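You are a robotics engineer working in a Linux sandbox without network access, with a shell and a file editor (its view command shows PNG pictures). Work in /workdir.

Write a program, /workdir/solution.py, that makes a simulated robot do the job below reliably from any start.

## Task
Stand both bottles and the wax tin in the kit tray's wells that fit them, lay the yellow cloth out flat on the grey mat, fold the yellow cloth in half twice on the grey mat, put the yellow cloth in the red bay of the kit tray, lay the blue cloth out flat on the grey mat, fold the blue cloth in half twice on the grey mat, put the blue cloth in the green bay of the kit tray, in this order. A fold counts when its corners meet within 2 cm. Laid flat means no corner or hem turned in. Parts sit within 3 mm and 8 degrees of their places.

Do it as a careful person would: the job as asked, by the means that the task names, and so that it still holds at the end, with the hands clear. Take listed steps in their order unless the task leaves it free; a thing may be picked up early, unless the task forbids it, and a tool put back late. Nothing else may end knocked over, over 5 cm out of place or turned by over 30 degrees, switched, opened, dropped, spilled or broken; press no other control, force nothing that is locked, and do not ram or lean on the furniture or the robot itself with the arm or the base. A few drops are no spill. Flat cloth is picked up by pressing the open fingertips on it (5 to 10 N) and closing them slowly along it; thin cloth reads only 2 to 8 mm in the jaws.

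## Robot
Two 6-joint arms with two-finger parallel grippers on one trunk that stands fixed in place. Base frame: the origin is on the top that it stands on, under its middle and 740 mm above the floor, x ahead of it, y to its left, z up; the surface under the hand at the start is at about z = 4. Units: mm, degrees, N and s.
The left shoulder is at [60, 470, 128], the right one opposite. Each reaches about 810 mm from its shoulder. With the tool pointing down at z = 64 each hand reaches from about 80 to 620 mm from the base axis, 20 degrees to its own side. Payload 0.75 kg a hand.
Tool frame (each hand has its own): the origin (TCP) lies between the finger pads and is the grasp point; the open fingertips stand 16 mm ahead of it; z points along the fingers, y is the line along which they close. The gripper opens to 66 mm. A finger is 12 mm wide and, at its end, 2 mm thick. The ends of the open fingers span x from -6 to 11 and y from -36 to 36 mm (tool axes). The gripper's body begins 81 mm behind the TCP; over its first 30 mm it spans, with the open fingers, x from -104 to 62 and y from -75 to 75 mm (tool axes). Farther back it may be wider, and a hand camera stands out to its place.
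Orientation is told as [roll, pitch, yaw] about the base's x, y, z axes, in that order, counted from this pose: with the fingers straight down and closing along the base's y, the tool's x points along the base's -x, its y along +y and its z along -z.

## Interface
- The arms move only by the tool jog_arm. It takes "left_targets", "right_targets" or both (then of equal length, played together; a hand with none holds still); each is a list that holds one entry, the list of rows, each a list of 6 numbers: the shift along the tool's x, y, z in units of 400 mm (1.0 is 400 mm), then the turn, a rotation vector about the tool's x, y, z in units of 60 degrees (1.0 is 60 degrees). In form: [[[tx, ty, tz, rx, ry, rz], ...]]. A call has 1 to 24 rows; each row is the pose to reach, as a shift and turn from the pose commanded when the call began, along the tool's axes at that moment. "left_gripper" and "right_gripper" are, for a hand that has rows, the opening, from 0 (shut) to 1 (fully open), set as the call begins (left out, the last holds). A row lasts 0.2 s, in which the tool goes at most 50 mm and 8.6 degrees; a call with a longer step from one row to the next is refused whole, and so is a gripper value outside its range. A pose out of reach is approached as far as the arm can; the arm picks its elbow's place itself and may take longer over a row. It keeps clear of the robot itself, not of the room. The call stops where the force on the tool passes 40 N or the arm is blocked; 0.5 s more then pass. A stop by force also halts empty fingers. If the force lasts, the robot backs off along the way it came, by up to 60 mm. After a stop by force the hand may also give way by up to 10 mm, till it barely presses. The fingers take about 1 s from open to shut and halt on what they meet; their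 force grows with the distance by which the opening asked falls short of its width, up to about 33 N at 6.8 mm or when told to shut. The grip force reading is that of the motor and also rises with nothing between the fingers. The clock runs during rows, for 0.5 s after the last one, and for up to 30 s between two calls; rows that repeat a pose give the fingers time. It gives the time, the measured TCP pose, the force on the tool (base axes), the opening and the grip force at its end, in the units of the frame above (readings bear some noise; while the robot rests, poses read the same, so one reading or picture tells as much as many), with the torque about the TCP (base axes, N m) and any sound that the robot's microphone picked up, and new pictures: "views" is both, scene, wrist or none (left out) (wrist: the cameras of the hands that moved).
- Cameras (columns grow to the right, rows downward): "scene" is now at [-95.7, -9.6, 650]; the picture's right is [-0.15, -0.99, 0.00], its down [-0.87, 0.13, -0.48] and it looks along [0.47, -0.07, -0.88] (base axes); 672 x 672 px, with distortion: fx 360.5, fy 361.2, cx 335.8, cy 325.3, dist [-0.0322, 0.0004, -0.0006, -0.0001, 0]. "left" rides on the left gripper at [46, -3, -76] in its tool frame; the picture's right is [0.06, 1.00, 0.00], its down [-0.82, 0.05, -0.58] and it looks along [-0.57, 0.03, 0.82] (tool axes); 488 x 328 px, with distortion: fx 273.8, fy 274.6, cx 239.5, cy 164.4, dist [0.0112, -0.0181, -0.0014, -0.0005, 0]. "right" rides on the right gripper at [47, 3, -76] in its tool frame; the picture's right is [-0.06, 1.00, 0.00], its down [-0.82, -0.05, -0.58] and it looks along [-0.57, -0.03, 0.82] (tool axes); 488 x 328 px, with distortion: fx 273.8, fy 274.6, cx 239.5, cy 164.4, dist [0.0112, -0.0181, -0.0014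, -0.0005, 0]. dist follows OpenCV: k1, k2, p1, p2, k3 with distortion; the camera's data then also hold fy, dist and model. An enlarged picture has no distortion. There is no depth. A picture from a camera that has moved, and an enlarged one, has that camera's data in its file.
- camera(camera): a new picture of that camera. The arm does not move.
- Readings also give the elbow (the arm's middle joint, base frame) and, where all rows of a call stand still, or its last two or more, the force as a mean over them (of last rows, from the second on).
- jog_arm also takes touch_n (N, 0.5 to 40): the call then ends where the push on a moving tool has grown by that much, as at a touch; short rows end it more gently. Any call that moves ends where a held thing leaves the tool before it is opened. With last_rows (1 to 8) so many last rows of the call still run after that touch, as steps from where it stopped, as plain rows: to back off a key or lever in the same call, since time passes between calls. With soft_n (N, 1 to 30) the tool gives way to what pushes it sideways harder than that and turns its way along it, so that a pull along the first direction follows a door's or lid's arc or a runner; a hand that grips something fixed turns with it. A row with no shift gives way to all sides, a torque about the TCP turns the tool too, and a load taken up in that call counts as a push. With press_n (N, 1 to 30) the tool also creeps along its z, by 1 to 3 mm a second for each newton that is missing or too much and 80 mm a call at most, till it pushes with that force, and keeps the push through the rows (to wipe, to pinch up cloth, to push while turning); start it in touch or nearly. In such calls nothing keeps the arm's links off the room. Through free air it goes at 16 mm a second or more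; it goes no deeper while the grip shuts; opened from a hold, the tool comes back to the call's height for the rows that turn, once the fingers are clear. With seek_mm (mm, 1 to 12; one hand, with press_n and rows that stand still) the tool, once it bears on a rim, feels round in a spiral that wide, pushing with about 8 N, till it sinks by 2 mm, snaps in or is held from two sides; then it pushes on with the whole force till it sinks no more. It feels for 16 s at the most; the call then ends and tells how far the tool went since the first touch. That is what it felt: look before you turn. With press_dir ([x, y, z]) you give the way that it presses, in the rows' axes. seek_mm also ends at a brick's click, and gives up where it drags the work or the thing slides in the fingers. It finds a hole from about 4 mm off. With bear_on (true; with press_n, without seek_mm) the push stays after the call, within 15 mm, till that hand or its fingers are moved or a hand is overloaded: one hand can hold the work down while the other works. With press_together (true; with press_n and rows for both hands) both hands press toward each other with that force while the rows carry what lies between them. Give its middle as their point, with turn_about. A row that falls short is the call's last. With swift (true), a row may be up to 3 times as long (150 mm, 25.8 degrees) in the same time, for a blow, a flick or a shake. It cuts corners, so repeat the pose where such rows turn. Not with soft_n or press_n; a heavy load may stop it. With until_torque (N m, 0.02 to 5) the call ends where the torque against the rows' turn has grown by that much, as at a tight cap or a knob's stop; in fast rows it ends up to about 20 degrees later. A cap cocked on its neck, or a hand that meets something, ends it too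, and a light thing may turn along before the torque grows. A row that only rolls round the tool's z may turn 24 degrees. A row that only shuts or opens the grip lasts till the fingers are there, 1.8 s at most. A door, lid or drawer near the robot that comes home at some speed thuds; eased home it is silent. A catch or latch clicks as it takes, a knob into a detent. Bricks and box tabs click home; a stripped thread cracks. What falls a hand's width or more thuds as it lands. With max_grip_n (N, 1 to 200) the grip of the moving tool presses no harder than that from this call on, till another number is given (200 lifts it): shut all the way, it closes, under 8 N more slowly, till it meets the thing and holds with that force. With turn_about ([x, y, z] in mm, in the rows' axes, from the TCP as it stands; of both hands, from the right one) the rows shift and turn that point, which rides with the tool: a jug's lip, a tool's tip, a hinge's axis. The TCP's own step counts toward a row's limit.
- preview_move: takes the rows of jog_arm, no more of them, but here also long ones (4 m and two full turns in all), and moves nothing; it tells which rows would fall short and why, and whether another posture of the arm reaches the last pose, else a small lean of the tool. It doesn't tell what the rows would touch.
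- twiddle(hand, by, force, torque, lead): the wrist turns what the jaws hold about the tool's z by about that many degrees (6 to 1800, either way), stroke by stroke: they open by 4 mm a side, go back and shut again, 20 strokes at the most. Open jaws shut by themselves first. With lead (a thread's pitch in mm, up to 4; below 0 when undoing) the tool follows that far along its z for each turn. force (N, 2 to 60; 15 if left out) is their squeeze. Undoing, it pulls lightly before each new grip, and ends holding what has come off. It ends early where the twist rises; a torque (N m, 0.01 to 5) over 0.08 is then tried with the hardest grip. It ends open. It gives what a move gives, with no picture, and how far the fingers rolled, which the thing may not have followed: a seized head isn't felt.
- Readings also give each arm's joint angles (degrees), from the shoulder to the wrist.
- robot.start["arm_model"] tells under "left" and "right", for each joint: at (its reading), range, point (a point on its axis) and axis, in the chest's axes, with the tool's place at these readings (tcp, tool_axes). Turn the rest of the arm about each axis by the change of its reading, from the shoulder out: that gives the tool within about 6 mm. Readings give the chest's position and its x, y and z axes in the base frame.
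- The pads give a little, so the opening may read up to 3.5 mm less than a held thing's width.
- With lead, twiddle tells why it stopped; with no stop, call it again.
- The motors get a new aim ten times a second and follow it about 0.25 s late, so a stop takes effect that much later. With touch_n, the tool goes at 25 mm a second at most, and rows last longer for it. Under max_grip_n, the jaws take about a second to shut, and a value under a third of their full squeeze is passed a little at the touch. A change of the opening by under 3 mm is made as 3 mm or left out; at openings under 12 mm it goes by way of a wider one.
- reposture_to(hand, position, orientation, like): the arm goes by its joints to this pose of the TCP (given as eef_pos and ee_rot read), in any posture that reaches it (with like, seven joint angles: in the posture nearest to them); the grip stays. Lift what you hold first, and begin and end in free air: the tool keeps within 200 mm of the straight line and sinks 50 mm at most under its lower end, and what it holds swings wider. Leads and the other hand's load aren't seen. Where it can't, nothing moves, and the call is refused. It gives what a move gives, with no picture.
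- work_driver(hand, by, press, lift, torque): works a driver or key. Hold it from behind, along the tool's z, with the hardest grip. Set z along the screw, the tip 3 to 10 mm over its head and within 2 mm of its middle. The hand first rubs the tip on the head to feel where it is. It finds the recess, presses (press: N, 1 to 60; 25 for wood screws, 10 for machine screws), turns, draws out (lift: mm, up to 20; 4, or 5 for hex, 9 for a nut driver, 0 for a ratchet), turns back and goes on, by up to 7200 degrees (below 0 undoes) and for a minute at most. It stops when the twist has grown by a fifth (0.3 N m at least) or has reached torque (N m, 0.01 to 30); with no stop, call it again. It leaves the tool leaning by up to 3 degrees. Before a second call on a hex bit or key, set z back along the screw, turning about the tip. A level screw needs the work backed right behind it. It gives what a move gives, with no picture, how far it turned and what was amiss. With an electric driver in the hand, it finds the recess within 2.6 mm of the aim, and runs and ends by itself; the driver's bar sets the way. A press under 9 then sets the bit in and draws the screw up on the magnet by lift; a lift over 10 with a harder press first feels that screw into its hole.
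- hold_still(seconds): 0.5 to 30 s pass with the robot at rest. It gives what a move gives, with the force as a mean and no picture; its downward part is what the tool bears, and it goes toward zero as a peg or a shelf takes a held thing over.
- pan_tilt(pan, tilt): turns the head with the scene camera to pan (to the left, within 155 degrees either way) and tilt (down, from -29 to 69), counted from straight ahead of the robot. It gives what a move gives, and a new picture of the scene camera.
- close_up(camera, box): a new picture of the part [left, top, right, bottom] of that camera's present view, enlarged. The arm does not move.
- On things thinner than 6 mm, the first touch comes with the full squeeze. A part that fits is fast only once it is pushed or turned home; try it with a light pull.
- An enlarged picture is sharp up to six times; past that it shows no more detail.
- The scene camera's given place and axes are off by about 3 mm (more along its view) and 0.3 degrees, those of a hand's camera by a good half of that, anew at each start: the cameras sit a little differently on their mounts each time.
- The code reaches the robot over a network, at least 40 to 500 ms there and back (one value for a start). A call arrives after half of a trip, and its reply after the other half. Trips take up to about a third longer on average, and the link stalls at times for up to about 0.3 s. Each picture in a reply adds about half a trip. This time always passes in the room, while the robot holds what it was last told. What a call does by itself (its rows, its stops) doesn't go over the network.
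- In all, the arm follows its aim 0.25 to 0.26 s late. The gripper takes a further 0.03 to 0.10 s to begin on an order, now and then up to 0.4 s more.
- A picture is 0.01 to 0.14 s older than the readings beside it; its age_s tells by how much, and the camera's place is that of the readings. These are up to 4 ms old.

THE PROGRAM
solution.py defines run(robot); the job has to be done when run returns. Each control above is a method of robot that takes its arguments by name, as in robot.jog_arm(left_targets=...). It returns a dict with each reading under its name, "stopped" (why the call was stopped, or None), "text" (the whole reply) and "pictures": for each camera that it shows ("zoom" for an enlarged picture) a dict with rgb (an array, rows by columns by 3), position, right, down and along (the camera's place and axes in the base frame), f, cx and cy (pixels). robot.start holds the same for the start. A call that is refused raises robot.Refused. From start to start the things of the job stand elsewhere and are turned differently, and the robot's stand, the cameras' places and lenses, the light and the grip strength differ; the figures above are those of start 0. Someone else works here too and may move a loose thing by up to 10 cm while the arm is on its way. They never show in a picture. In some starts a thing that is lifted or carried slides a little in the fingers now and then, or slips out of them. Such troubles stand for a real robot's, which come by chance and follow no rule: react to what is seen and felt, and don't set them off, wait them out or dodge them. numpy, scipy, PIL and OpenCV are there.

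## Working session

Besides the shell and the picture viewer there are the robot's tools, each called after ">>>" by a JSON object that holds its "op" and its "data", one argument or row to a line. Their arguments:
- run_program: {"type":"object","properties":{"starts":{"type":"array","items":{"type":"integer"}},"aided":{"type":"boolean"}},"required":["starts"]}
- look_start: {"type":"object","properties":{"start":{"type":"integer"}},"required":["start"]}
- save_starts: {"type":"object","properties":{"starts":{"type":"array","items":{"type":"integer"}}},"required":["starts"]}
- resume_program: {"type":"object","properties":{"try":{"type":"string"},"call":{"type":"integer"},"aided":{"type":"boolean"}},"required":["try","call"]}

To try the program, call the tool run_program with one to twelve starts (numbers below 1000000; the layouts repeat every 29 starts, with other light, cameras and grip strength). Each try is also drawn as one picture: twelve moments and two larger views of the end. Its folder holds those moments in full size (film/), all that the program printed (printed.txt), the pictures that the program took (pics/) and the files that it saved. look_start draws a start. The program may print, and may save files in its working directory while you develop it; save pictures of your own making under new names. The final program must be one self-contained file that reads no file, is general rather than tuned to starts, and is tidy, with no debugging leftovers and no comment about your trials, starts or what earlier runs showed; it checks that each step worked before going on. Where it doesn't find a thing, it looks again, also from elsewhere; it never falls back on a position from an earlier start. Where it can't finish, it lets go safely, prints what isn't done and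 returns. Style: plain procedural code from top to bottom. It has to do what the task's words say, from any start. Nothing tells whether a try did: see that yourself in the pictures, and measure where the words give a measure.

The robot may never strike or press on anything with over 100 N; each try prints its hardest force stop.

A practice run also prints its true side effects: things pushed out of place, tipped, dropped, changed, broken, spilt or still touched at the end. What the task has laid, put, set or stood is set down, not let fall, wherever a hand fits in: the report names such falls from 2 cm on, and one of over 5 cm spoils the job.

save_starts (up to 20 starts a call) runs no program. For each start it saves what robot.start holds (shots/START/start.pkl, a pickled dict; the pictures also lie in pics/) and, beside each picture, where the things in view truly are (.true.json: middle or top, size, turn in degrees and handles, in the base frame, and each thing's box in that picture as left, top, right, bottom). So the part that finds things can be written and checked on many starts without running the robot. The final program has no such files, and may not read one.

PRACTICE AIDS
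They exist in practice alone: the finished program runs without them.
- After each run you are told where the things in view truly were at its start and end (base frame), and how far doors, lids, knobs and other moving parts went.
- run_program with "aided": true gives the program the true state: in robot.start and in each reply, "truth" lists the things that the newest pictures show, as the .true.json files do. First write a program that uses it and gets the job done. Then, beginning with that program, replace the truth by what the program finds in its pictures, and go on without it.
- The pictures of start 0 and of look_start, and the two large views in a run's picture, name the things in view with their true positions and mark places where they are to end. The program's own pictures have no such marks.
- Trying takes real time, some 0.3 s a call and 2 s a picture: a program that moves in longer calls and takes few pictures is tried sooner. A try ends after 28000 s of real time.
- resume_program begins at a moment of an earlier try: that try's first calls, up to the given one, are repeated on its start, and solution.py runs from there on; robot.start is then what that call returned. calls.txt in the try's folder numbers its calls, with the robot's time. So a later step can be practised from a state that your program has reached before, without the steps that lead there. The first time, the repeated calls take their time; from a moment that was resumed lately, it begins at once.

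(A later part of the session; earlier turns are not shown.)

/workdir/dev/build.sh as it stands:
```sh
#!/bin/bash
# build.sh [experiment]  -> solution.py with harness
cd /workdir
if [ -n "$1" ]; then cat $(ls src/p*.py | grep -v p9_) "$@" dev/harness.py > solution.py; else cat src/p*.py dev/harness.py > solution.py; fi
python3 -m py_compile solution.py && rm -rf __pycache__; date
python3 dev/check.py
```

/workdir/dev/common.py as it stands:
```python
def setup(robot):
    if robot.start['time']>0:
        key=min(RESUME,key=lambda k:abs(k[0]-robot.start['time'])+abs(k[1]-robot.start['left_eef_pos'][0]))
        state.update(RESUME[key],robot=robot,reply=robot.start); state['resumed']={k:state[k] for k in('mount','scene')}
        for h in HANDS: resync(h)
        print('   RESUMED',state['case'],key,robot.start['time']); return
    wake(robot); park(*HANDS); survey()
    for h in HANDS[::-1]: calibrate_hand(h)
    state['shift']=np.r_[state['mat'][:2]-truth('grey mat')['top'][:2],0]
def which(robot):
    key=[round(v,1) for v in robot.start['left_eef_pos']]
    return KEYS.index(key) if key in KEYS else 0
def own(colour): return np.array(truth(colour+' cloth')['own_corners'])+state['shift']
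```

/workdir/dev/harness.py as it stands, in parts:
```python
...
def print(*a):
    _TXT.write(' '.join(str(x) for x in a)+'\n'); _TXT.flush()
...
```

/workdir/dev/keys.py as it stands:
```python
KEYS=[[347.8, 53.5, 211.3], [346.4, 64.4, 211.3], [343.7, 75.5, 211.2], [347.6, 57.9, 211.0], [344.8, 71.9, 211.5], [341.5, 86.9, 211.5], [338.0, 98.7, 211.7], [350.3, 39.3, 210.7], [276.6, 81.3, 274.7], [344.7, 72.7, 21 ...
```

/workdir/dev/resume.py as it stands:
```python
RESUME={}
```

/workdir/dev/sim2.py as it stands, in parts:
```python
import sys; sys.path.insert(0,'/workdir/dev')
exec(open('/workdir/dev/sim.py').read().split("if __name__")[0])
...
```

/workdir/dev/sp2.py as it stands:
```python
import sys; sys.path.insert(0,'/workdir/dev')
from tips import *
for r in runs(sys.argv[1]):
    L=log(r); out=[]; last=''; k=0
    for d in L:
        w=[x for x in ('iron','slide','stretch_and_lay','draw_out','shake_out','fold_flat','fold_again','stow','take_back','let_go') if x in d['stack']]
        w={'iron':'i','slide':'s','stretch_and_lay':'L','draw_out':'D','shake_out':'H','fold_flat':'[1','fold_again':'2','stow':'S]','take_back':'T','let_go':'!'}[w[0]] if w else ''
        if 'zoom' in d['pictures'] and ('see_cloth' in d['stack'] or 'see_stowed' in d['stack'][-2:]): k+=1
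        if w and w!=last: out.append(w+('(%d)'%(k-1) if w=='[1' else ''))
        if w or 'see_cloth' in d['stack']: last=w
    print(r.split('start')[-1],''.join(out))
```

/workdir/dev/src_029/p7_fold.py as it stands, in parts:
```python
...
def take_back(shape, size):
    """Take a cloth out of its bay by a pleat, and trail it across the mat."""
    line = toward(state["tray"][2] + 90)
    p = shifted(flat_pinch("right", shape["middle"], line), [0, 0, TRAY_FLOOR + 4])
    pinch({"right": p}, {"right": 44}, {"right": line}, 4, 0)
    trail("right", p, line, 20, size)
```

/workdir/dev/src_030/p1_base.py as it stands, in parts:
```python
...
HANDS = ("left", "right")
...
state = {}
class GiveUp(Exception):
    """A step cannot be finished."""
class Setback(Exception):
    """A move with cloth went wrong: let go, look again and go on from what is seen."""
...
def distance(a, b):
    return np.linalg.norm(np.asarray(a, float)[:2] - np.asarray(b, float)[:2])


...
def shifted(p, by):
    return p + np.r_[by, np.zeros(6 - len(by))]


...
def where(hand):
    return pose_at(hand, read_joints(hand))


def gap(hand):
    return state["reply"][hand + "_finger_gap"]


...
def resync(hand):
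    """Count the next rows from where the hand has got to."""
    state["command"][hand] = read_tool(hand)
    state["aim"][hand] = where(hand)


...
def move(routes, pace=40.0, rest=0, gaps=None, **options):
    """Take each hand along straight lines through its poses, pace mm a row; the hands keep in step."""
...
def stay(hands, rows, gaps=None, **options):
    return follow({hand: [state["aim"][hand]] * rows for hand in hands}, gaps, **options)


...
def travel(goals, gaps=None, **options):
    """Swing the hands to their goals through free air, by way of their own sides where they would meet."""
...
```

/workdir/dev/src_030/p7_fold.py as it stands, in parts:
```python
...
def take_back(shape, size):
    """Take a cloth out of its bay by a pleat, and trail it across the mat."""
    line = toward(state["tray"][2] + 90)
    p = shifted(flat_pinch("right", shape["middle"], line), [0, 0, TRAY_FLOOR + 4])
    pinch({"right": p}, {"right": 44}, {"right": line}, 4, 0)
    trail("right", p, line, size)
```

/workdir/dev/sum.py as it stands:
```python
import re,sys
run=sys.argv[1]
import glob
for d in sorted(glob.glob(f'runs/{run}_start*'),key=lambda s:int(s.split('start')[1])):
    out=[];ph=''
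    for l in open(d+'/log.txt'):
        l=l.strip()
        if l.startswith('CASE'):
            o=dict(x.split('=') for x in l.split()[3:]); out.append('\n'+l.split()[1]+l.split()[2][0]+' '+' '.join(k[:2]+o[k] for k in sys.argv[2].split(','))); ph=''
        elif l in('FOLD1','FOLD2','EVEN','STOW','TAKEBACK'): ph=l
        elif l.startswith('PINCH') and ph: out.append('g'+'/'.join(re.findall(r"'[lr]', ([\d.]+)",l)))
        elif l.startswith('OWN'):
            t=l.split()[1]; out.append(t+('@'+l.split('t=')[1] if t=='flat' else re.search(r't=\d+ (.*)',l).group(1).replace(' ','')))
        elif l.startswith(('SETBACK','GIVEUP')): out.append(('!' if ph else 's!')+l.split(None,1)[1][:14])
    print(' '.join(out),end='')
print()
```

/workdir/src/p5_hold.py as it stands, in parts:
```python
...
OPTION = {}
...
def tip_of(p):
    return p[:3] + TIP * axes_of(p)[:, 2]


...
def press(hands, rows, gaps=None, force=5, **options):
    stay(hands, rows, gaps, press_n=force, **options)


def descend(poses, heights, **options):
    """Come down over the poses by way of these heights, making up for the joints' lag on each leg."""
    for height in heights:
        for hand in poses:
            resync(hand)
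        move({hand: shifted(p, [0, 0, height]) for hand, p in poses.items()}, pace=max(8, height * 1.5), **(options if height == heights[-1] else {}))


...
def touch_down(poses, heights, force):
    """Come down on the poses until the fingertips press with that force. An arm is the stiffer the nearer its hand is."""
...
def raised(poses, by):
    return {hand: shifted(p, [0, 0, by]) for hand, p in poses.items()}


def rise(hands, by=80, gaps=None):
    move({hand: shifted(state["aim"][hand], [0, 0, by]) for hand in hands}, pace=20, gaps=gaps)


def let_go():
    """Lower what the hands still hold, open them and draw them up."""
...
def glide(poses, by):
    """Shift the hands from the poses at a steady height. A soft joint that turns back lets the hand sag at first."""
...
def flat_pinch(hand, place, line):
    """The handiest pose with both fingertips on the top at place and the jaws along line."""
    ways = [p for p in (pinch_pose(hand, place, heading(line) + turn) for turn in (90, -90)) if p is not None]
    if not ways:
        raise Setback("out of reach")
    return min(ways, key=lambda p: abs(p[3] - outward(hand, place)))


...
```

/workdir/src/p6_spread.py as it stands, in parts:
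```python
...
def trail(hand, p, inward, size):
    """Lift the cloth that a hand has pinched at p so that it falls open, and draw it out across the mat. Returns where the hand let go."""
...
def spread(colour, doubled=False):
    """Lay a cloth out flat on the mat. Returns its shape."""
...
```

>>> {"op": "run_program", "data": {
  "starts": [0,1,2,3,4,5,6,7,8,9,10,11],
  "aided": true
}}

```text
start 0: the program ran to its end; ended at 501 s after 259 calls; force stops 0; side effects: none; picture: runs/030_start0/film.png
truly, at the start (base frame, mm): white polish bottle middle [347.0, -538.0, 55.0], turned 105.0 degrees; lemon oil bottle middle [552.0, -510.0, 43.0], turned 119.0 degrees; wax tin middle [234.0, -532.0, 17.0], turned -158.0 degrees; yellow cloth middle [217.0, 231.0, 16.0], its own corners [[189.0, 257.0, 2.0], [171.0, 189.0, 36.0], [260.0, 122.0, 7.0], [281.0, 345.0, 5.0]], 40% lying open; grey mat top [345.0, -10.0, 4.0], turned -90.0 degrees; red bay of the kit tray top [267.0, -297.0, 5.0], turned -90.0 degrees; blue cloth middle [496.0, 291.0, 15.0], its own corners [[422.0, 325.0, 1.0], [485.0, 272.0, 1.0], [597.0, 255.0, 1.0], [527.0, 289.0, 33.0]], 23% lying open; green bay of the kit tray top [444.0, -297.0, 5.0], turned -90.0 degrees; kit tray middle [355.0, -330.0, 12.0], turned -90.0 degrees
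truly, at the end (base frame, mm): white polish bottle middle [347.0, -538.0, 55.0], turned 105.0 degrees; lemon oil bottle middle [552.0, -510.0, 43.0], turned 119.0 degrees; wax tin middle [234.0, -532.0, 17.0], turned -158.0 degrees; yellow cloth middle [273.0, -301.0, 12.0], its own corners [[330.0, -358.0, 6.0], [322.0, -361.0, 17.0], [338.0, -358.0, 15.0], [330.0, -358.0, 14.0]], 24% lying open; grey mat top [345.0, -10.0, 4.0], turned -90.0 degrees; red bay of the kit tray top [267.0, -297.0, 5.0], turned -90.0 degrees; blue cloth middle [496.0, 291.0, 15.0], its own corners [[422.0, 325.0, 1.0], [485.0, 272.0, 1.0], [597.0, 255.0, 1.0], [527.0, 289.0, 33.0]], 23% lying open; green bay of the kit tray top [444.0, -297.0, 5.0], turned -90.0 degrees; kit tray middle [355.0, -330.0, 12.0], turned -90.0 degrees

start 1: the program ran to its end; ended at 663 s after 369 calls; force stops 0; side effects: none; picture: runs/030_start1/film.png
truly, at the start (base frame, mm): white polish bottle middle [180.0, -535.0, 55.0], turned 179.0 degrees; lemon oil bottle middle [386.0, -569.0, 43.0], turned -100.0 degrees; wax tin middle [266.0, -517.0, 17.0], turned 173.0 degrees; yellow cloth middle [287.0, 342.0, 17.0], its own corners [[278.0, 355.0, 1.0], [223.0, 269.0, 18.0], [318.0, 224.0, 1.0], [360.0, 449.0, 5.0]], 41% lying open; grey mat top [395.0, -10.0, 4.0], turned -90.0 degrees; red bay of the kit tray top [317.0, -297.0, 5.0], turned -90.0 degrees; blue cloth middle [554.0, 245.0, 14.0], its own corners [[470.0, 299.0, 1.0], [526.0, 255.0, 1.0], [649.0, 195.0, 1.0], [645.0, 319.0, 1.0]], 30% lying open; green bay of the kit tray top [494.0, -297.0, 5.0], turned -90.0 degrees; kit tray middle [405.0, -330.0, 12.0], turned -90.0 degrees
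truly, at the end (base frame, mm): white polish bottle middle [180.0, -535.0, 55.0], turned 179.0 degrees; lemon oil bottle middle [386.0, -569.0, 43.0], turned -100.0 degrees; wax tin middle [266.0, -517.0, 17.0], turned 173.0 degrees; yellow cloth middle [370.0, -16.0, 7.0], its own corners [[257.0, 110.0, 16.0], [247.0, -128.0, 5.0], [490.0, -138.0, 12.0], [480.0, 92.0, 19.0]], 94% lying open; grey mat top [395.0, -10.0, 4.0], turned -90.0 degrees; red bay of the kit tray top [317.0, -297.0, 5.0], turned -90.0 degrees; blue cloth middle [554.0, 245.0, 14.0], its own corners [[470.0, 299.0, 1.0], [526.0, 255.0, 1.0], [649.0, 195.0, 1.0], [645.0, 319.0, 1.0]], 30% lying open; green bay of the kit tray top [494.0, -297.0, 5.0], turned -90.0 degrees; kit tray middle [405.0, -330.0, 12.0], turned -90.0 degrees

start 2: the program ran to its end; ended at 628 s after 296 calls; force stops 0; side effects: none; picture: runs/030_start2/film.png
truly, at the start (base frame, mm): white polish bottle middle [421.0, -581.0, 55.0], turned -85.0 degrees; lemon oil bottle middle [308.0, -534.0, 43.0], turned -30.0 degrees; wax tin middle [533.0, -538.0, 17.0], turned -53.0 degrees; yellow cloth middle [279.0, 255.0, 16.0], its own corners [[252.0, 277.0, 1.0], [199.0, 187.0, 2.0], [284.0, 133.0, 27.0], [386.0, 299.0, 4.0]], 40% lying open; grey mat top [395.0, -10.0, 4.0], turned -90.0 degrees; red bay of the kit tray top [316.0, -297.0, 5.0], turned -90.0 degrees; blue cloth middle [582.0, 227.0, 14.0], its own corners [[503.0, 284.0, 1.0], [554.0, 233.0, 1.0], [691.0, 173.0, 1.0], [640.0, 319.0, 1.0]], 32% lying open; green bay of the kit tray top [493.0, -297.0, 5.0], turned -90.0 degrees; kit tray middle [405.0, -330.0, 12.0], turned -90.0 degrees
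truly, at the end (base frame, mm): white polish bottle middle [421.0, -581.0, 55.0], turned -85.0 degrees; lemon oil bottle middle [308.0, -534.0, 43.0], turned -30.0 degrees; wax tin middle [533.0, -538.0, 17.0], turned -53.0 degrees; yellow cloth middle [367.0, -27.0, 8.0], its own corners [[483.0, 87.0, 16.0], [262.0, 93.0, 5.0], [246.0, -154.0, 5.0], [483.0, -116.0, 5.0]], 83% lying open; grey mat top [395.0, -10.0, 4.0], turned -90.0 degrees; red bay of the kit tray top [316.0, -297.0, 5.0], turned -90.0 degrees; blue cloth middle [582.0, 227.0, 14.0], its own corners [[503.0, 284.0, 1.0], [554.0, 233.0, 1.0], [691.0, 173.0, 1.0], [640.0, 319.0, 1.0]], 32% lying open; green bay of the kit tray top [493.0, -297.0, 5.0], turned -90.0 degrees; kit tray middle [405.0, -330.0, 12.0], turned -90.0 degrees

start 3: the program ran to its end; ended at 643 s after 320 calls; force stops 0; side effects: none; picture: runs/030_start3/film.png
truly, at the start (base frame, mm): white polish bottle middle [267.0, -634.0, 55.0], turned 23.0 degrees; lemon oil bottle middle [460.0, -589.0, 43.0], turned 18.0 degrees; wax tin middle [583.0, -597.0, 17.0], turned -161.0 degrees; yellow cloth middle [246.0, 256.0, 15.0], its own corners [[248.0, 259.0, 1.0], [169.0, 234.0, 30.0], [237.0, 137.0, 1.0], [350.0, 284.0, 2.0]], 39% lying open; grey mat top [395.0, -60.0, 4.0], turned -90.0 degrees; red bay of the kit tray top [316.0, -347.0, 5.0], turned -90.0 degrees; blue cloth middle [548.0, 212.0, 15.0], its own corners [[459.0, 218.0, 1.0], [532.0, 197.0, 1.0], [639.0, 176.0, 1.0], [615.0, 298.0, 1.0]], 29% lying open; green bay of the kit tray top [493.0, -347.0, 5.0], turned -90.0 degrees; kit tray middle [405.0, -380.0, 12.0], turned -90.0 degrees
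truly, at the end (base frame, mm): white polish bottle middle [267.0, -634.0, 55.0], turned 23.0 degrees; lemon oil bottle middle [460.0, -589.0, 43.0], turned 18.0 degrees; wax tin middle [583.0, -597.0, 17.0], turned -161.0 degrees; yellow cloth middle [423.0, -66.0, 9.0], its own corners [[410.0, -172.0, 5.0], [465.0, 55.0, 14.0], [313.0, 35.0, 5.0], [373.0, -184.0, 7.0]], 59% lying open; grey mat top [395.0, -60.0, 4.0], turned -90.0 degrees; red bay of the kit tray top [316.0, -347.0, 5.0], turned -90.0 degrees; blue cloth middle [548.0, 212.0, 15.0], its own corners [[459.0, 218.0, 1.0], [532.0, 197.0, 1.0], [639.0, 176.0, 1.0], [615.0, 298.0, 1.0]], 29% lying open; green bay of the kit tray top [493.0, -347.0, 5.0], turned -90.0 degrees; kit tray middle [405.0, -380.0, 12.0], turned -90.0 degrees

start 4: the program ran to its end; ended at 647 s after 341 calls; force stops 0; side effects: none; picture: runs/030_start4/film.png
truly, at the start (base frame, mm): white polish bottle middle [380.0, -519.0, 55.0], turned 83.0 degrees; lemon oil bottle middle [202.0, -551.0, 43.0], turned 93.0 degrees; wax tin middle [645.0, -528.0, 17.0], turned -30.0 degrees; yellow cloth middle [286.0, 326.0, 14.0], its own corners [[270.0, 340.0, 1.0], [186.0, 272.0, 2.0], [279.0, 204.0, 1.0], [377.0, 380.0, 1.0]], 43% lying open; grey mat top [395.0, -10.0, 4.0], turned -90.0 degrees; red bay of the kit tray top [316.0, -297.0, 5.0], turned -90.0 degrees; blue cloth middle [549.0, 260.0, 17.0], its own corners [[480.0, 307.0, 1.0], [532.0, 247.0, 1.0], [611.0, 166.0, 1.0], [550.0, 234.0, 42.0]], 25% lying open; green bay of the kit tray top [493.0, -297.0, 5.0], turned -90.0 degrees; kit tray middle [405.0, -330.0, 12.0], turned -90.0 degrees
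truly, at the end (base frame, mm): white polish bottle middle [380.0, -519.0, 55.0], turned 83.0 degrees; lemon oil bottle middle [202.0, -551.0, 43.0], turned 93.0 degrees; wax tin middle [645.0, -528.0, 17.0], turned -30.0 degrees; yellow cloth middle [381.0, -6.0, 10.0], its own corners [[495.0, 102.0, 5.0], [278.0, 84.0, 5.0], [269.0, -114.0, 5.0], [477.0, -108.0, 7.0]], 75% lying open; grey mat top [395.0, -10.0, 4.0], turned -90.0 degrees; red bay of the kit tray top [316.0, -297.0, 5.0], turned -90.0 degrees; blue cloth middle [549.0, 260.0, 17.0], its own corners [[480.0, 307.0, 1.0], [532.0, 247.0, 1.0], [611.0, 166.0, 1.0], [550.0, 234.0, 42.0]], 25% lying open; green bay of the kit tray top [493.0, -297.0, 5.0], turned -90.0 degrees; kit tray middle [405.0, -330.0, 12.0], turned -90.0 degrees

start 5: the program ran to its end; ended at 633 s after 324 calls; force stops 0; side effects: none; picture: runs/030_start5/film.png
truly, at the start (base frame, mm): white polish bottle middle [129.0, -585.0, 55.0], turned -157.0 degrees; lemon oil bottle middle [321.0, -529.0, 43.0], turned -172.0 degrees; wax tin middle [471.0, -537.0, 17.0], turned 169.0 degrees; yellow cloth middle [137.0, 248.0, 16.0], its own corners [[136.0, 261.0, 1.0], [64.0, 190.0, 21.0], [114.0, 141.0, 6.0], [254.0, 308.0, 2.0]], 40% lying open; grey mat top [295.0, -10.0, 4.0], turned -90.0 degrees; red bay of the kit tray top [216.0, -297.0, 5.0], turned -90.0 degrees; blue cloth middle [465.0, 251.0, 14.0], its own corners [[390.0, 305.0, 1.0], [450.0, 246.0, 1.0], [547.0, 201.0, 1.0], [549.0, 335.0, 1.0]], 31% lying open; green bay of the kit tray top [393.0, -297.0, 5.0], turned -90.0 degrees
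truly, at the end (base frame, mm): white polish bottle middle [129.0, -585.0, 55.0], turned -157.0 degrees; lemon oil bottle middle [321.0, -529.0, 43.0], turned -172.0 degrees; wax tin middle [471.0, -537.0, 17.0], turned 169.0 degrees; yellow cloth middle [315.0, -29.0, 10.0], its own corners [[199.0, 80.0, 5.0], [200.0, -131.0, 18.0], [416.0, -139.0, 13.0], [445.0, 86.0, 5.0]], 81% lying open; grey mat top [295.0, -10.0, 4.0], turned -90.0 degrees; red bay of the kit tray top [216.0, -297.0, 5.0], turned -90.0 degrees; blue cloth middle [465.0, 251.0, 14.0], its own corners [[390.0, 305.0, 1.0], [450.0, 246.0, 1.0], [547.0, 201.0, 1.0], [549.0, 335.0, 1.0]], 31% lying open; green bay of the kit tray top [393.0, -297.0, 5.0], turned -90.0 degrees; kit tray middle [305.0, -330.0, 12.0], turned -90.0 degrees

start 6: the program ran to its end; ended at 653 s after 345 calls; force stops 0; side effects: none; picture: runs/030_start6/film.png
truly, at the start (base frame, mm): white polish bottle middle [371.0, -511.0, 55.0], turned -114.0 degrees; lemon oil bottle middle [472.0, -568.0, 43.0], turned 166.0 degrees; wax tin middle [204.0, -515.0, 17.0], turned -61.0 degrees; yellow cloth middle [264.0, 292.0, 15.0], its own corners [[224.0, 283.0, 1.0], [223.0, 194.0, 2.0], [325.0, 186.0, 8.0], [317.0, 374.0, 1.0]], 42% lying open; grey mat top [395.0, -10.0, 4.0], turned -90.0 degrees; red bay of the kit tray top [316.0, -297.0, 5.0], turned -90.0 degrees; blue cloth middle [568.0, 302.0, 15.0], its own corners [[482.0, 286.0, 1.0], [562.0, 287.0, 1.0], [677.0, 333.0, 1.0], [564.0, 417.0, 1.0]], 32% lying open; green bay of the kit tray top [493.0, -297.0, 5.0], turned -90.0 degrees; kit tray middle [405.0, -330.0, 12.0], turned -90.0 degrees
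truly, at the end (base frame, mm): white polish bottle middle [371.0, -511.0, 55.0], turned -114.0 degrees; lemon oil bottle middle [472.0, -568.0, 43.0], turned 166.0 degrees; wax tin middle [204.0, -515.0, 17.0], turned -61.0 degrees; yellow cloth middle [354.0, -15.0, 10.0], its own corners [[313.0, 60.0, 19.0], [285.0, -126.0, 5.0], [467.0, -138.0, 10.0], [432.0, 103.0, 17.0]], 66% lying open; grey mat top [395.0, -10.0, 4.0], turned -90.0 degrees; red bay of the kit tray top [316.0, -297.0, 5.0], turned -90.0 degrees; blue cloth middle [568.0, 302.0, 15.0], its own corners [[482.0, 286.0, 1.0], [562.0, 287.0, 1.0], [677.0, 333.0, 1.0], [564.0, 417.0, 1.0]], 32% lying open; green bay of the kit tray top [493.0, -297.0, 5.0], turned -90.0 degrees; kit tray middle [405.0, -330.0, 12.0], turned -90.0 degrees

start 7: the program ran to its end; ended at 575 s after 311 calls; force stops 0; side effects: none; picture: runs/030_start7/film.png
truly, at the start (base frame, mm): white polish bottle middle [375.0, -566.0, 55.0], turned -136.0 degrees; lemon oil bottle middle [516.0, -588.0, 43.0], turned 52.0 degrees; wax tin middle [211.0, -581.0, 17.0], turned 179.0 degrees; yellow cloth middle [177.0, 240.0, 17.0], its own corners [[174.0, 234.0, 1.0], [105.0, 203.0, 21.0], [241.0, 139.0, 1.0], [244.0, 333.0, 1.0]], 37% lying open; grey mat top [345.0, -60.0, 4.0], turned -90.0 degrees; red bay of the kit tray top [266.0, -347.0, 5.0], turned -90.0 degrees; blue cloth middle [478.0, 209.0, 13.0], its own corners [[403.0, 249.0, 3.0], [473.0, 192.0, 0.0], [562.0, 168.0, 1.0], [550.0, 290.0, 14.0]], 26% lying open; green bay of the kit tray top [443.0, -347.0, 5.0], turned -90.0 degrees; kit tray middle [355.0, -380.0, 12.0], turned -90.0 degrees
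truly, at the end (base frame, mm): white polish bottle middle [375.0, -566.0, 55.0], turned -136.0 degrees; lemon oil bottle middle [516.0, -588.0, 43.0], turned 52.0 degrees; wax tin middle [211.0, -581.0, 17.0], turned 179.0 degrees; yellow cloth middle [292.0, -351.0, 13.0], its own corners [[338.0, -409.0, 26.0], [347.0, -411.0, 27.0], [348.0, -417.0, 13.0], [351.0, -370.0, 6.0]], 23% lying open; grey mat top [345.0, -60.0, 4.0], turned -90.0 degrees; red bay of the kit tray top [266.0, -347.0, 5.0], turned -90.0 degrees; blue cloth middle [478.0, 209.0, 13.0], its own corners [[403.0, 249.0, 3.0], [473.0, 192.0, 0.0], [562.0, 168.0, 1.0], [550.0, 290.0, 14.0]], 26% lying open; green bay of the kit tray top [443.0, -347.0, 5.0], turned -90.0 degrees; kit tray middle [355.0, -380.0, 12.0], turned -90.0 degrees

start 8: the program ran to its end; ended at 641 s after 341 calls; force stops 0; side effects: none; picture: runs/030_start8/film.png
truly, at the start (base frame, mm): white polish bottle middle [208.0, -515.0, 55.0], turned -150.0 degrees; lemon oil bottle middle [462.0, -502.0, 43.0], turned -141.0 degrees; wax tin middle [396.0, -630.0, 17.0], turned 77.0 degrees; yellow cloth middle [284.0, 319.0, 15.0], its own corners [[275.0, 334.0, 1.0], [227.0, 229.0, 1.0], [318.0, 206.0, 1.0], [369.0, 426.0, 5.0]], 43% lying open; grey mat top [395.0, -10.0, 4.0], turned -90.0 degrees; red bay of the kit tray top [316.0, -297.0, 5.0], turned -90.0 degrees; blue cloth middle [571.0, 243.0, 14.0], its own corners [[478.0, 259.0, 1.0], [556.0, 231.0, 1.0], [678.0, 226.0, 1.0], [621.0, 344.0, 1.0]], 31% lying open; green bay of the kit tray top [493.0, -297.0, 5.0], turned -90.0 degrees; kit tray middle [405.0, -330.0, 12.0], turned -90.0 degrees
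truly, at the end (base frame, mm): white polish bottle middle [208.0, -515.0, 55.0], turned -150.0 degrees; lemon oil bottle middle [462.0, -502.0, 43.0], turned -141.0 degrees; wax tin middle [396.0, -630.0, 17.0], turned 77.0 degrees; yellow cloth middle [374.0, -18.0, 7.0], its own corners [[504.0, 106.0, 5.0], [274.0, 95.0, 23.0], [245.0, -137.0, 14.0], [489.0, -131.0, 7.0]], 90% lying open; grey mat top [395.0, -10.0, 4.0], turned -90.0 degrees; red bay of the kit tray top [316.0, -297.0, 5.0], turned -90.0 degrees; blue cloth middle [571.0, 243.0, 14.0], its own corners [[478.0, 259.0, 1.0], [556.0, 231.0, 1.0], [678.0, 226.0, 1.0], [621.0, 344.0, 1.0]], 31% lying open; green bay of the kit tray top [493.0, -297.0, 5.0], turned -90.0 degrees; kit tray middle [405.0, -330.0, 12.0], turned -90.0 degrees

start 9: the program ran to its end; ended at 640 s after 397 calls; force stops 0; side effects: none; picture: runs/030_start9/film.png
truly, at the start (base frame, mm): white polish bottle middle [350.0, -628.0, 55.0], turned 91.0 degrees; lemon oil bottle middle [600.0, -546.0, 43.0], turned -76.0 degrees; wax tin middle [421.0, -558.0, 17.0], turned -155.0 degrees; yellow cloth middle [252.0, 242.0, 14.0], its own corners [[230.0, 255.0, 1.0], [182.0, 176.0, 1.0], [240.0, 119.0, 5.0], [378.0, 304.0, 4.0]], 46% lying open; grey mat top [395.0, -10.0, 4.0], turned -90.0 degrees; red bay of the kit tray top [316.0, -297.0, 5.0], turned -90.0 degrees; blue cloth middle [501.0, 276.0, 13.0], its own corners [[417.0, 321.0, 1.0], [476.0, 266.0, 1.0], [604.0, 231.0, 1.0], [532.0, 268.0, 13.0]], 27% lying open; green bay of the kit tray top [493.0, -297.0, 5.0], turned -90.0 degrees
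truly, at the end (base frame, mm): white polish bottle middle [350.0, -628.0, 55.0], turned 91.0 degrees; lemon oil bottle middle [600.0, -546.0, 43.0], turned -76.0 degrees; wax tin middle [421.0, -558.0, 17.0], turned -155.0 degrees; yellow cloth middle [323.0, -295.0, 11.0], its own corners [[401.0, -342.0, 15.0], [376.0, -341.0, 7.0], [389.0, -345.0, 6.0], [393.0, -341.0, 13.0]], 25% lying open; grey mat top [395.0, -10.0, 4.0], turned -90.0 degrees; red bay of the kit tray top [316.0, -297.0, 5.0], turned -90.0 degrees; blue cloth middle [509.0, -300.0, 11.0], its own corners [[571.0, -361.0, 7.0], [544.0, -367.0, 7.0], [573.0, -350.0, 13.0], [568.0, -358.0, 19.0]], 25% lying open; green bay of the kit tray top [493.0, -297.0, 5.0], turned -90.0 degrees; kit tray middle [405.0, -330.0, 12.0], turned -90.0 degrees

start 10: the program ran to its end; ended at 633 s after 372 calls; force stops 0; side effects: none; picture: runs/030_start10/film.png
truly, at the start (base frame, mm): white polish bottle middle [352.0, -521.0, 55.0], turned 57.0 degrees; lemon oil bottle middle [366.0, -592.0, 43.0], turned 113.0 degrees; wax tin middle [572.0, -540.0, 17.0], turned -10.0 degrees; yellow cloth middle [265.0, 297.0, 19.0], its own corners [[269.0, 308.0, 1.0], [197.0, 236.0, 1.0], [241.0, 198.0, 1.0], [374.0, 306.0, 3.0]], 33% lying open; grey mat top [395.0, -10.0, 4.0], turned -90.0 degrees; red bay of the kit tray top [316.0, -297.0, 5.0], turned -90.0 degrees; blue cloth middle [519.0, 340.0, 16.0], its own corners [[428.0, 351.0, 1.0], [500.0, 332.0, 1.0], [613.0, 303.0, 1.0], [548.0, 346.0, 26.0]], 25% lying open; green bay of the kit tray top [493.0, -297.0, 5.0], turned -90.0 degrees; kit tray middle [405.0, -330.0, 12.0], turned -90.0 degrees
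truly, at the end (base frame, mm): white polish bottle middle [352.0, -521.0, 55.0], turned 57.0 degrees; lemon oil bottle middle [366.0, -592.0, 43.0], turned 113.0 degrees; wax tin middle [572.0, -540.0, 17.0], turned -10.0 degrees; yellow cloth middle [352.0, -301.0, 15.0], its own corners [[401.0, -355.0, 6.0], [381.0, -345.0, 6.0], [380.0, -330.0, 6.0], [370.0, -327.0, 7.0]], 24% lying open; grey mat top [395.0, -10.0, 4.0], turned -90.0 degrees; red bay of the kit tray top [316.0, -297.0, 5.0], turned -90.0 degrees; blue cloth middle [375.0, -34.0, 6.0], its own corners [[502.0, -155.0, 8.0], [258.0, -154.0, 21.0], [253.0, 85.0, 5.0], [497.0, 91.0, 5.0]], 95% lying open; green bay of the kit tray top [493.0, -297.0, 5.0], turned -90.0 degrees; kit tray middle [405.0, -330.0, 12.0], turned -90.0 degrees

start 11: the program ran to its end; ended at 649 s after 383 calls; force stops 0; side effects: none; picture: runs/030_start11/film.png
truly, at the start (base frame, mm): white polish bottle middle [486.0, -515.0, 55.0], turned 177.0 degrees; lemon oil bottle middle [530.0, -587.0, 43.0], turned -125.0 degrees; wax tin middle [355.0, -547.0, 17.0], turned -103.0 degrees; yellow cloth middle [278.0, 325.0, 15.0], its own corners [[269.0, 328.0, 1.0], [242.0, 234.0, 1.0], [299.0, 216.0, 1.0], [360.0, 433.0, 6.0]], 41% lying open; grey mat top [395.0, -10.0, 4.0], turned -90.0 degrees; red bay of the kit tray top [316.0, -297.0, 5.0], turned -90.0 degrees; blue cloth middle [565.0, 263.0, 14.0], its own corners [[470.0, 273.0, 1.0], [545.0, 260.0, 1.0], [678.0, 267.0, 1.0], [615.0, 357.0, 1.0]], 30% lying open; green bay of the kit tray top [493.0, -297.0, 5.0], turned -90.0 degrees; kit tray middle [405.0, -330.0, 12.0], turned -90.0 degrees
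truly, at the end (base frame, mm): white polish bottle middle [486.0, -515.0, 55.0], turned 177.0 degrees; lemon oil bottle middle [530.0, -587.0, 43.0], turned -125.0 degrees; wax tin middle [355.0, -547.0, 17.0], turned -103.0 degrees; yellow cloth middle [329.0, -302.0, 14.0], its own corners [[362.0, -365.0, 6.0], [356.0, -382.0, 11.0], [401.0, -364.0, 16.0], [379.0, -359.0, 6.0]], 27% lying open; grey mat top [395.0, -10.0, 4.0], turned -90.0 degrees; red bay of the kit tray top [316.0, -297.0, 5.0], turned -90.0 degrees; blue cloth middle [369.0, -23.0, 7.0], its own corners [[483.0, 115.0, 9.0], [237.0, 91.0, 5.0], [276.0, -158.0, 18.0], [495.0, -137.0, 6.0]], 92% lying open; green bay of the kit tray top [493.0, -297.0, 5.0], turned -90.0 degrees; kit tray middle [405.0, -330.0, 12.0], turned -90.0 degrees
```

```bash
cd /workdir; python3 dev/sum.py 030 depth,width,free | cut -c1-150; python3 dev/sp2.py 030; python3 dev/sq.py 30 7 205 1:1:7 2:1:7 4:1:7 8:1:7 9:1:7
```

```text
0y de22 wi34 frpress s!stopped in row flat@352 g3.2/2.2 one[2,6] g2.2 two[17,17] g4.7 hang[31,37] bay[16,16]
1y de28 wi44 frpress s!time
2y de20 wi44 frpress s!time
3y de22 wi34 frhover s!stopped in row s!stopped in row s!the cloth slip s!time
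4y de28 wi44 frhover s!stopped in row s!time
5y de20 wi44 frhover s!time
6y de22 wi34 frpress s!stopped in row s!time
7y de28 wi44 frpress s!the cloth slip flat@429 g2.2/3.1 one[1,0] g2.8 two[12,19] g7.8 g4.3 hang[74,74] bay[47,48]
8y de20 wi44 frpress s!time
9y de22 wi34 frhover flat@128 g6.2/2.2 one[7,11] g2.2 two[31,31] g2.8 hang[18,25] bay[25,26] 
9b de28 wi44 frpress s!stopped in row flat@507 g5.0/5.9 one[8,5] g2.8 two[20,22] g8.4 g2.5 hang[31,37] bay[34,34]
10y de28 wi44 frhover s!stopped in row flat@264 g2.3/7.1 one[14,4] g3.5 two[26,26] g8.5 g7.6 g2.5 hang[21,24] bay[42,42] 
10b de20 wi44 frpress s!time
11y de20 wi44 frhover flat@255 g5.0/6.1 one[14,7] g2.2 two[54,54] g5.4 g2.5 hang[24,47] bay[48,49] 
11b de22 wi34 frpress s!time
0 LL!LLLi[1(6)2S]
1 DLLLLLLLLLLLLLi!
2 DLLLLLLLLLLL!
3 LLLsLL!L!L!DHLDDHLL!
4 DLLLLLiLLLL!LLLL!
5 LLLLLLLLLLLLLL!
6 DLLLLLLL!LLLLLLL!
7 LLL!DHLLLi[1(9)2S]
8 DLHLLLLiisLiiL!
9 Li[1(2)2S]DLLLL!LL[1(13)2S]
10 DD!LLi[1(5)2S]DLLLi!
11 DLLsi[1(5)2S]DDLLL!
```

View /workdir/view/a.png

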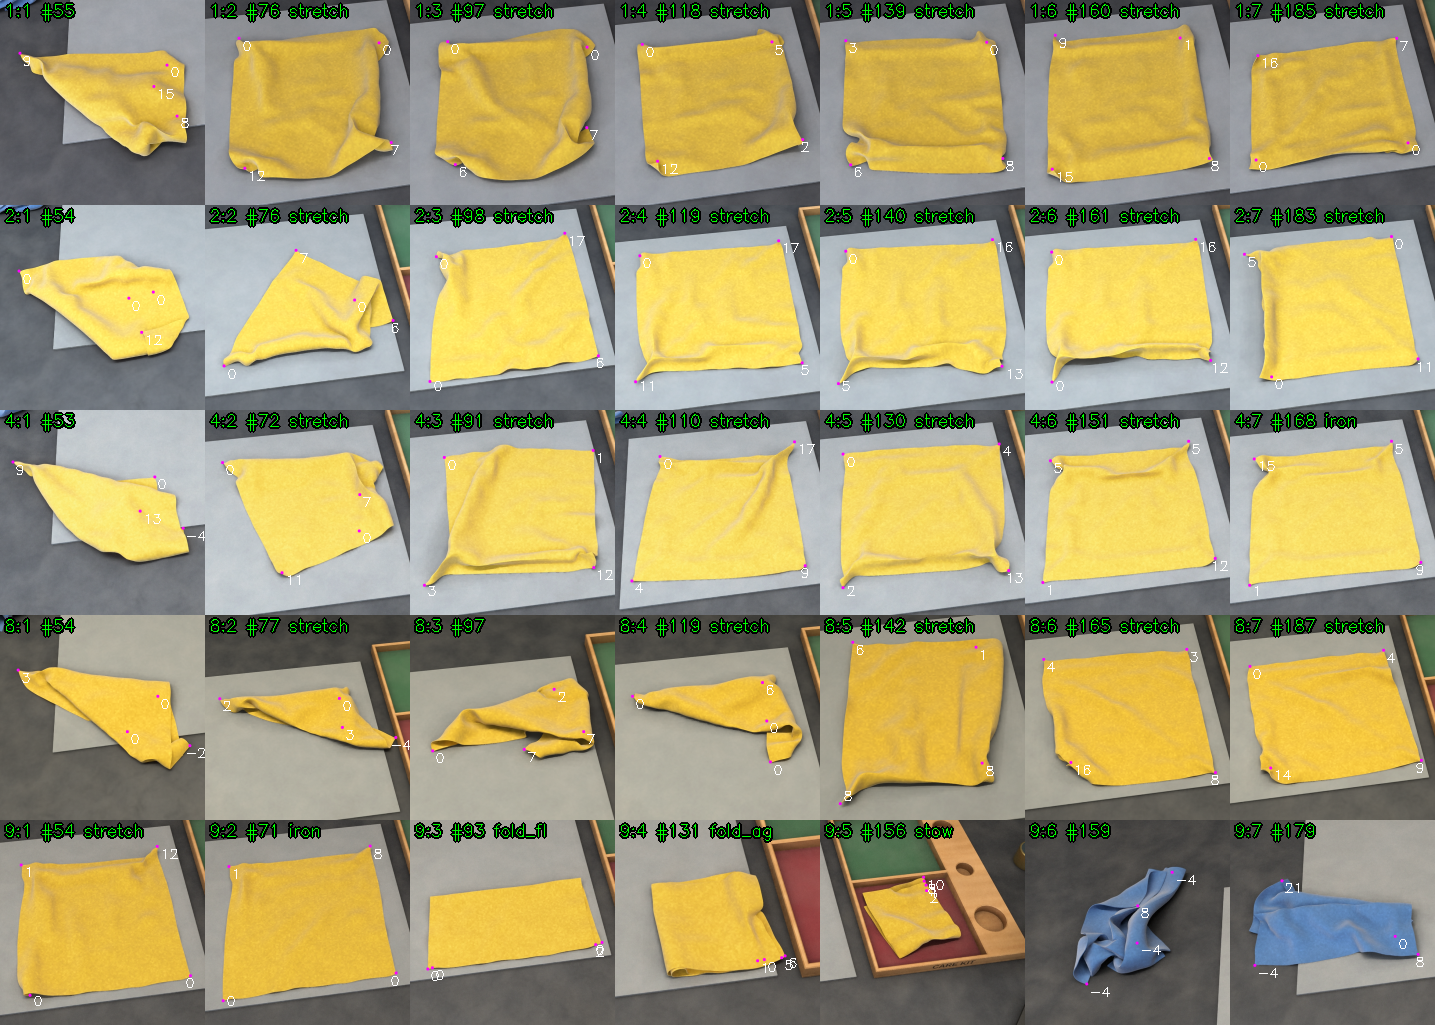

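```bash
cd /workdir; cp dev/src_029/p5_hold.py dev/src_029/p6_spread.py src/; python3 - <<'E'
import sys; sys.path.insert(0,'/workdir/dev'); from ed import sub, between
sub('src/p7_fold.py','trail("right", p, line, size)','trail("right", p, line, 20, size)')
E
grep -hE "EAR|CASE" runs/0[12]*/log.txt | grep -B1 -A1 "EAR \[" | sed 's/.*ear=/ear=/' | tr '\n' ' ' | tr -s ' ' | cut -c1-1500; echo; grep -h "SETBACK stopped" runs/030*/log.txt | cut -c1-200 | head -3; grep -h -B1 "SETBACK stopped" runs/030*/log.txt | grep '^#' | cut -c1-200
```

```text
ear=1 EAR [ 254.3 -140. 19. ] EAR after [ 243.3 -151. 6. ] -- ear=1 EAR [ 507.9 -152.1 18. ] EAR after [ 515.9 -156.1 8. ] -- ear=15 EAR [ 459.4 -132.8 17. ] EAR after [ 460.4 -135.8 9. ] -- ear=15 EAR [ 509.7 -160.5 19. ] EAR after [ 515.7 -163.5 8. ] 

   SETBACK stopped in row 4 (left hand): the held thing left the tool; the commanded pose is now the measured one
   SETBACK stopped in row 4 (right hand): the held thing left the tool; the commanded pose is now the measured one
   SETBACK stopped in row 4 (right hand): the held thing left the tool; the commanded pose is now the measured one
#67 spread>stretch_and_lay>carry>move  t=142.3 w=5 |l n23 [ 249.3 -100.    85.9   43.1    9.5   -5. ] F[2.4, -12.8, 3.1] g0.7/0.0 |r n23 [ 435.1 -119.8   90.8  133.1  -10.    -0.7] F[8.0, 6.3, 2.6] g1
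#82 draw_out>trail>carry>move  t=141.6 w=3 |r n24 [206.7 -27.2  84.1  53.1  -0.6   0.3] F[-2.6, -5.8, -1.3] g0.0/19.9 STOP stopped in row 4 (right hand): the held thing left the tool; the commanded po
#136 spread>stretch_and_lay>carry>move  t=280.4 w=4 |l n13 [256.5  60.3  90.  -46.1  -1.2  -1.6] F[-0.9, 2.0, -0.1] g8.2/20.6 |r n13 [ 256.5 -125.7   97.4   23.4   -1.2    2.2] F[0.5, -0.1, 1.5] g0.0/
#151 spread>stretch_and_lay>carry>move  t=303.6 w=5 |l n13 [ 445.5   47.5   82.7 -130.7   -0.7   -5.6] F[-7.3, 5.5, -2.0] g0.0/15.8 |r n13 [ 468.9 -143.8   86.4  -41.6   -3.4    5.4] F[2.0, 2.1, 0.6] 
#245 spread>stretch_and_lay>carry>move  t=466.8 w=5 |l n14 [482.   22.9  76.8  20.8   8.3  -9. ] F[-9.0, 8.7, -3.4] g0.0/13.8 |r n14 [ 460.2 -165.6   80.1  -49.3   -2.3   -1.9] F[2.5, 2.8, 0.8] g1.9/3
#189 spread>stretch_and_lay>carry>move  t=358.3 w=4 |l n12 [272.   87.5  84.9 -61.   -0.4 -13.4] F[-1.9, 1.8, -0.5] g1.9/29.6 |r n12 [ 294.7 -104.4   86.9   48.7   -2.6   13.5] F[0.4, -0.1, 0.4] g0.0/
#252 spread>stretch_and_lay>carry>move  t=417.7 w=4 |l n14 [ 465.4   89.7   69.6 -124.    -2.1   -1.4] F[1.4, -2.1, 1.2] g2.0/32.3 |r n14 [474.2 -97.9  73.5 -45.6  -2.5   1.3] F[-0.4, -0.3, 0.0] g0.0/
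```

```bash
cd /workdir; cat > dev/e24.py <<'E'
LIMIT=450
_report=report
def report(colour,shape):
    _report(colour,shape)
    if state['reply']['time']>LIMIT: raise GiveUp('time')
def lies_flat(shape,size): return False
def tip_state(tip):
    c=own(state['colour']); q=c[np.argmin([distance(p,tip['place']) for p in c])]
    return round(float((q[:2]-tip['place'])@tip['inward'])),round(float(q[2]-5))
_iron=iron
def iron(tip,hand,start):
    s,z=tip_state(tip); other,inward=HANDS[hand=='left'],tip['inward']
    if z<8 and s<6: return
    at=lambda s:flat_pinch(hand,tip['place']+s*inward,inward)
    holding=flat_pinch(other,tip['place']+280*inward,inward)
    if travel(raised({hand:at(start),other:holding},45),dict.fromkeys(HANDS,0)): raise Setback('blocked')
    touch_down({other:holding},(20,),3); press([other],3,force=12,bear_on=True)
    def stroke(to,gap_,height=5.5):
        st=raised({hand:at(start)},height); move({hand:shifted(st[hand],[0,0,28])},gaps={hand:gap_}); descend(st,(7,0)); glide(st,{hand:-(start-to)*inward})
    for n in range(4 if z>=8 else 1):
        before=tip_state(tip); c=float(np.clip(before[0],12,20))
        if z<8 or n==0 and before[0]>24: v='arch' if z<8 else 'open'
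        else: v='ABCDEF'[state['n']%6]; state['n']+=1
        if v=='open': stroke(3,0); press([hand],4,force=3)
        if v=='arch': stroke(18,0); press([hand],4,force=8)
        if v=='A': stroke(c-2,0); press([hand],4,force=4)
        if v=='B': stroke(c-2,0); press([hand],5,force=15)
        if v=='C': stroke(c+4,0,4); press([hand],4,force=8)
        if v=='D': stroke(13,16); press([hand],4,force=8)
        if v=='E':
            stroke(18,30); press([hand],4,force=5); press([hand],3,{hand:16},force=5)
        if v=='F':
            stroke(40,0); press([hand],3,force=2); move({hand:shifted(state['aim'][hand],-42*inward)},pace=7,press_n=2)
        during=tip_state(tip); off=round(float((tip_of(where(hand))[:2]-tip['place'])@inward)); g=gap(hand)
        rise([hand],30); stay([hand],4); after=tip_state(tip)
        print('   EAR',v,n,before,'at',off,'gap',g,during,after)
        if after[1]<8 and after[0]<8: break
    resync(other); rise(HANDS,45)
def run(robot):
    setup(robot); k=which(robot); state.update(n=k,colour='yellow')
    OPTION.update(iron=5.5); print('   CASE',k,'yellow')
    try: spread('yellow')
    except GiveUp as e: print('   GIVEUP',e); let_go()
E
dev/build.sh dev/keys.py dev/resume.py dev/common.py dev/log1.py dev/e24.py
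```

```text
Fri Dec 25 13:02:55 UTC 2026
undefined: {'note', 'watch'}
```

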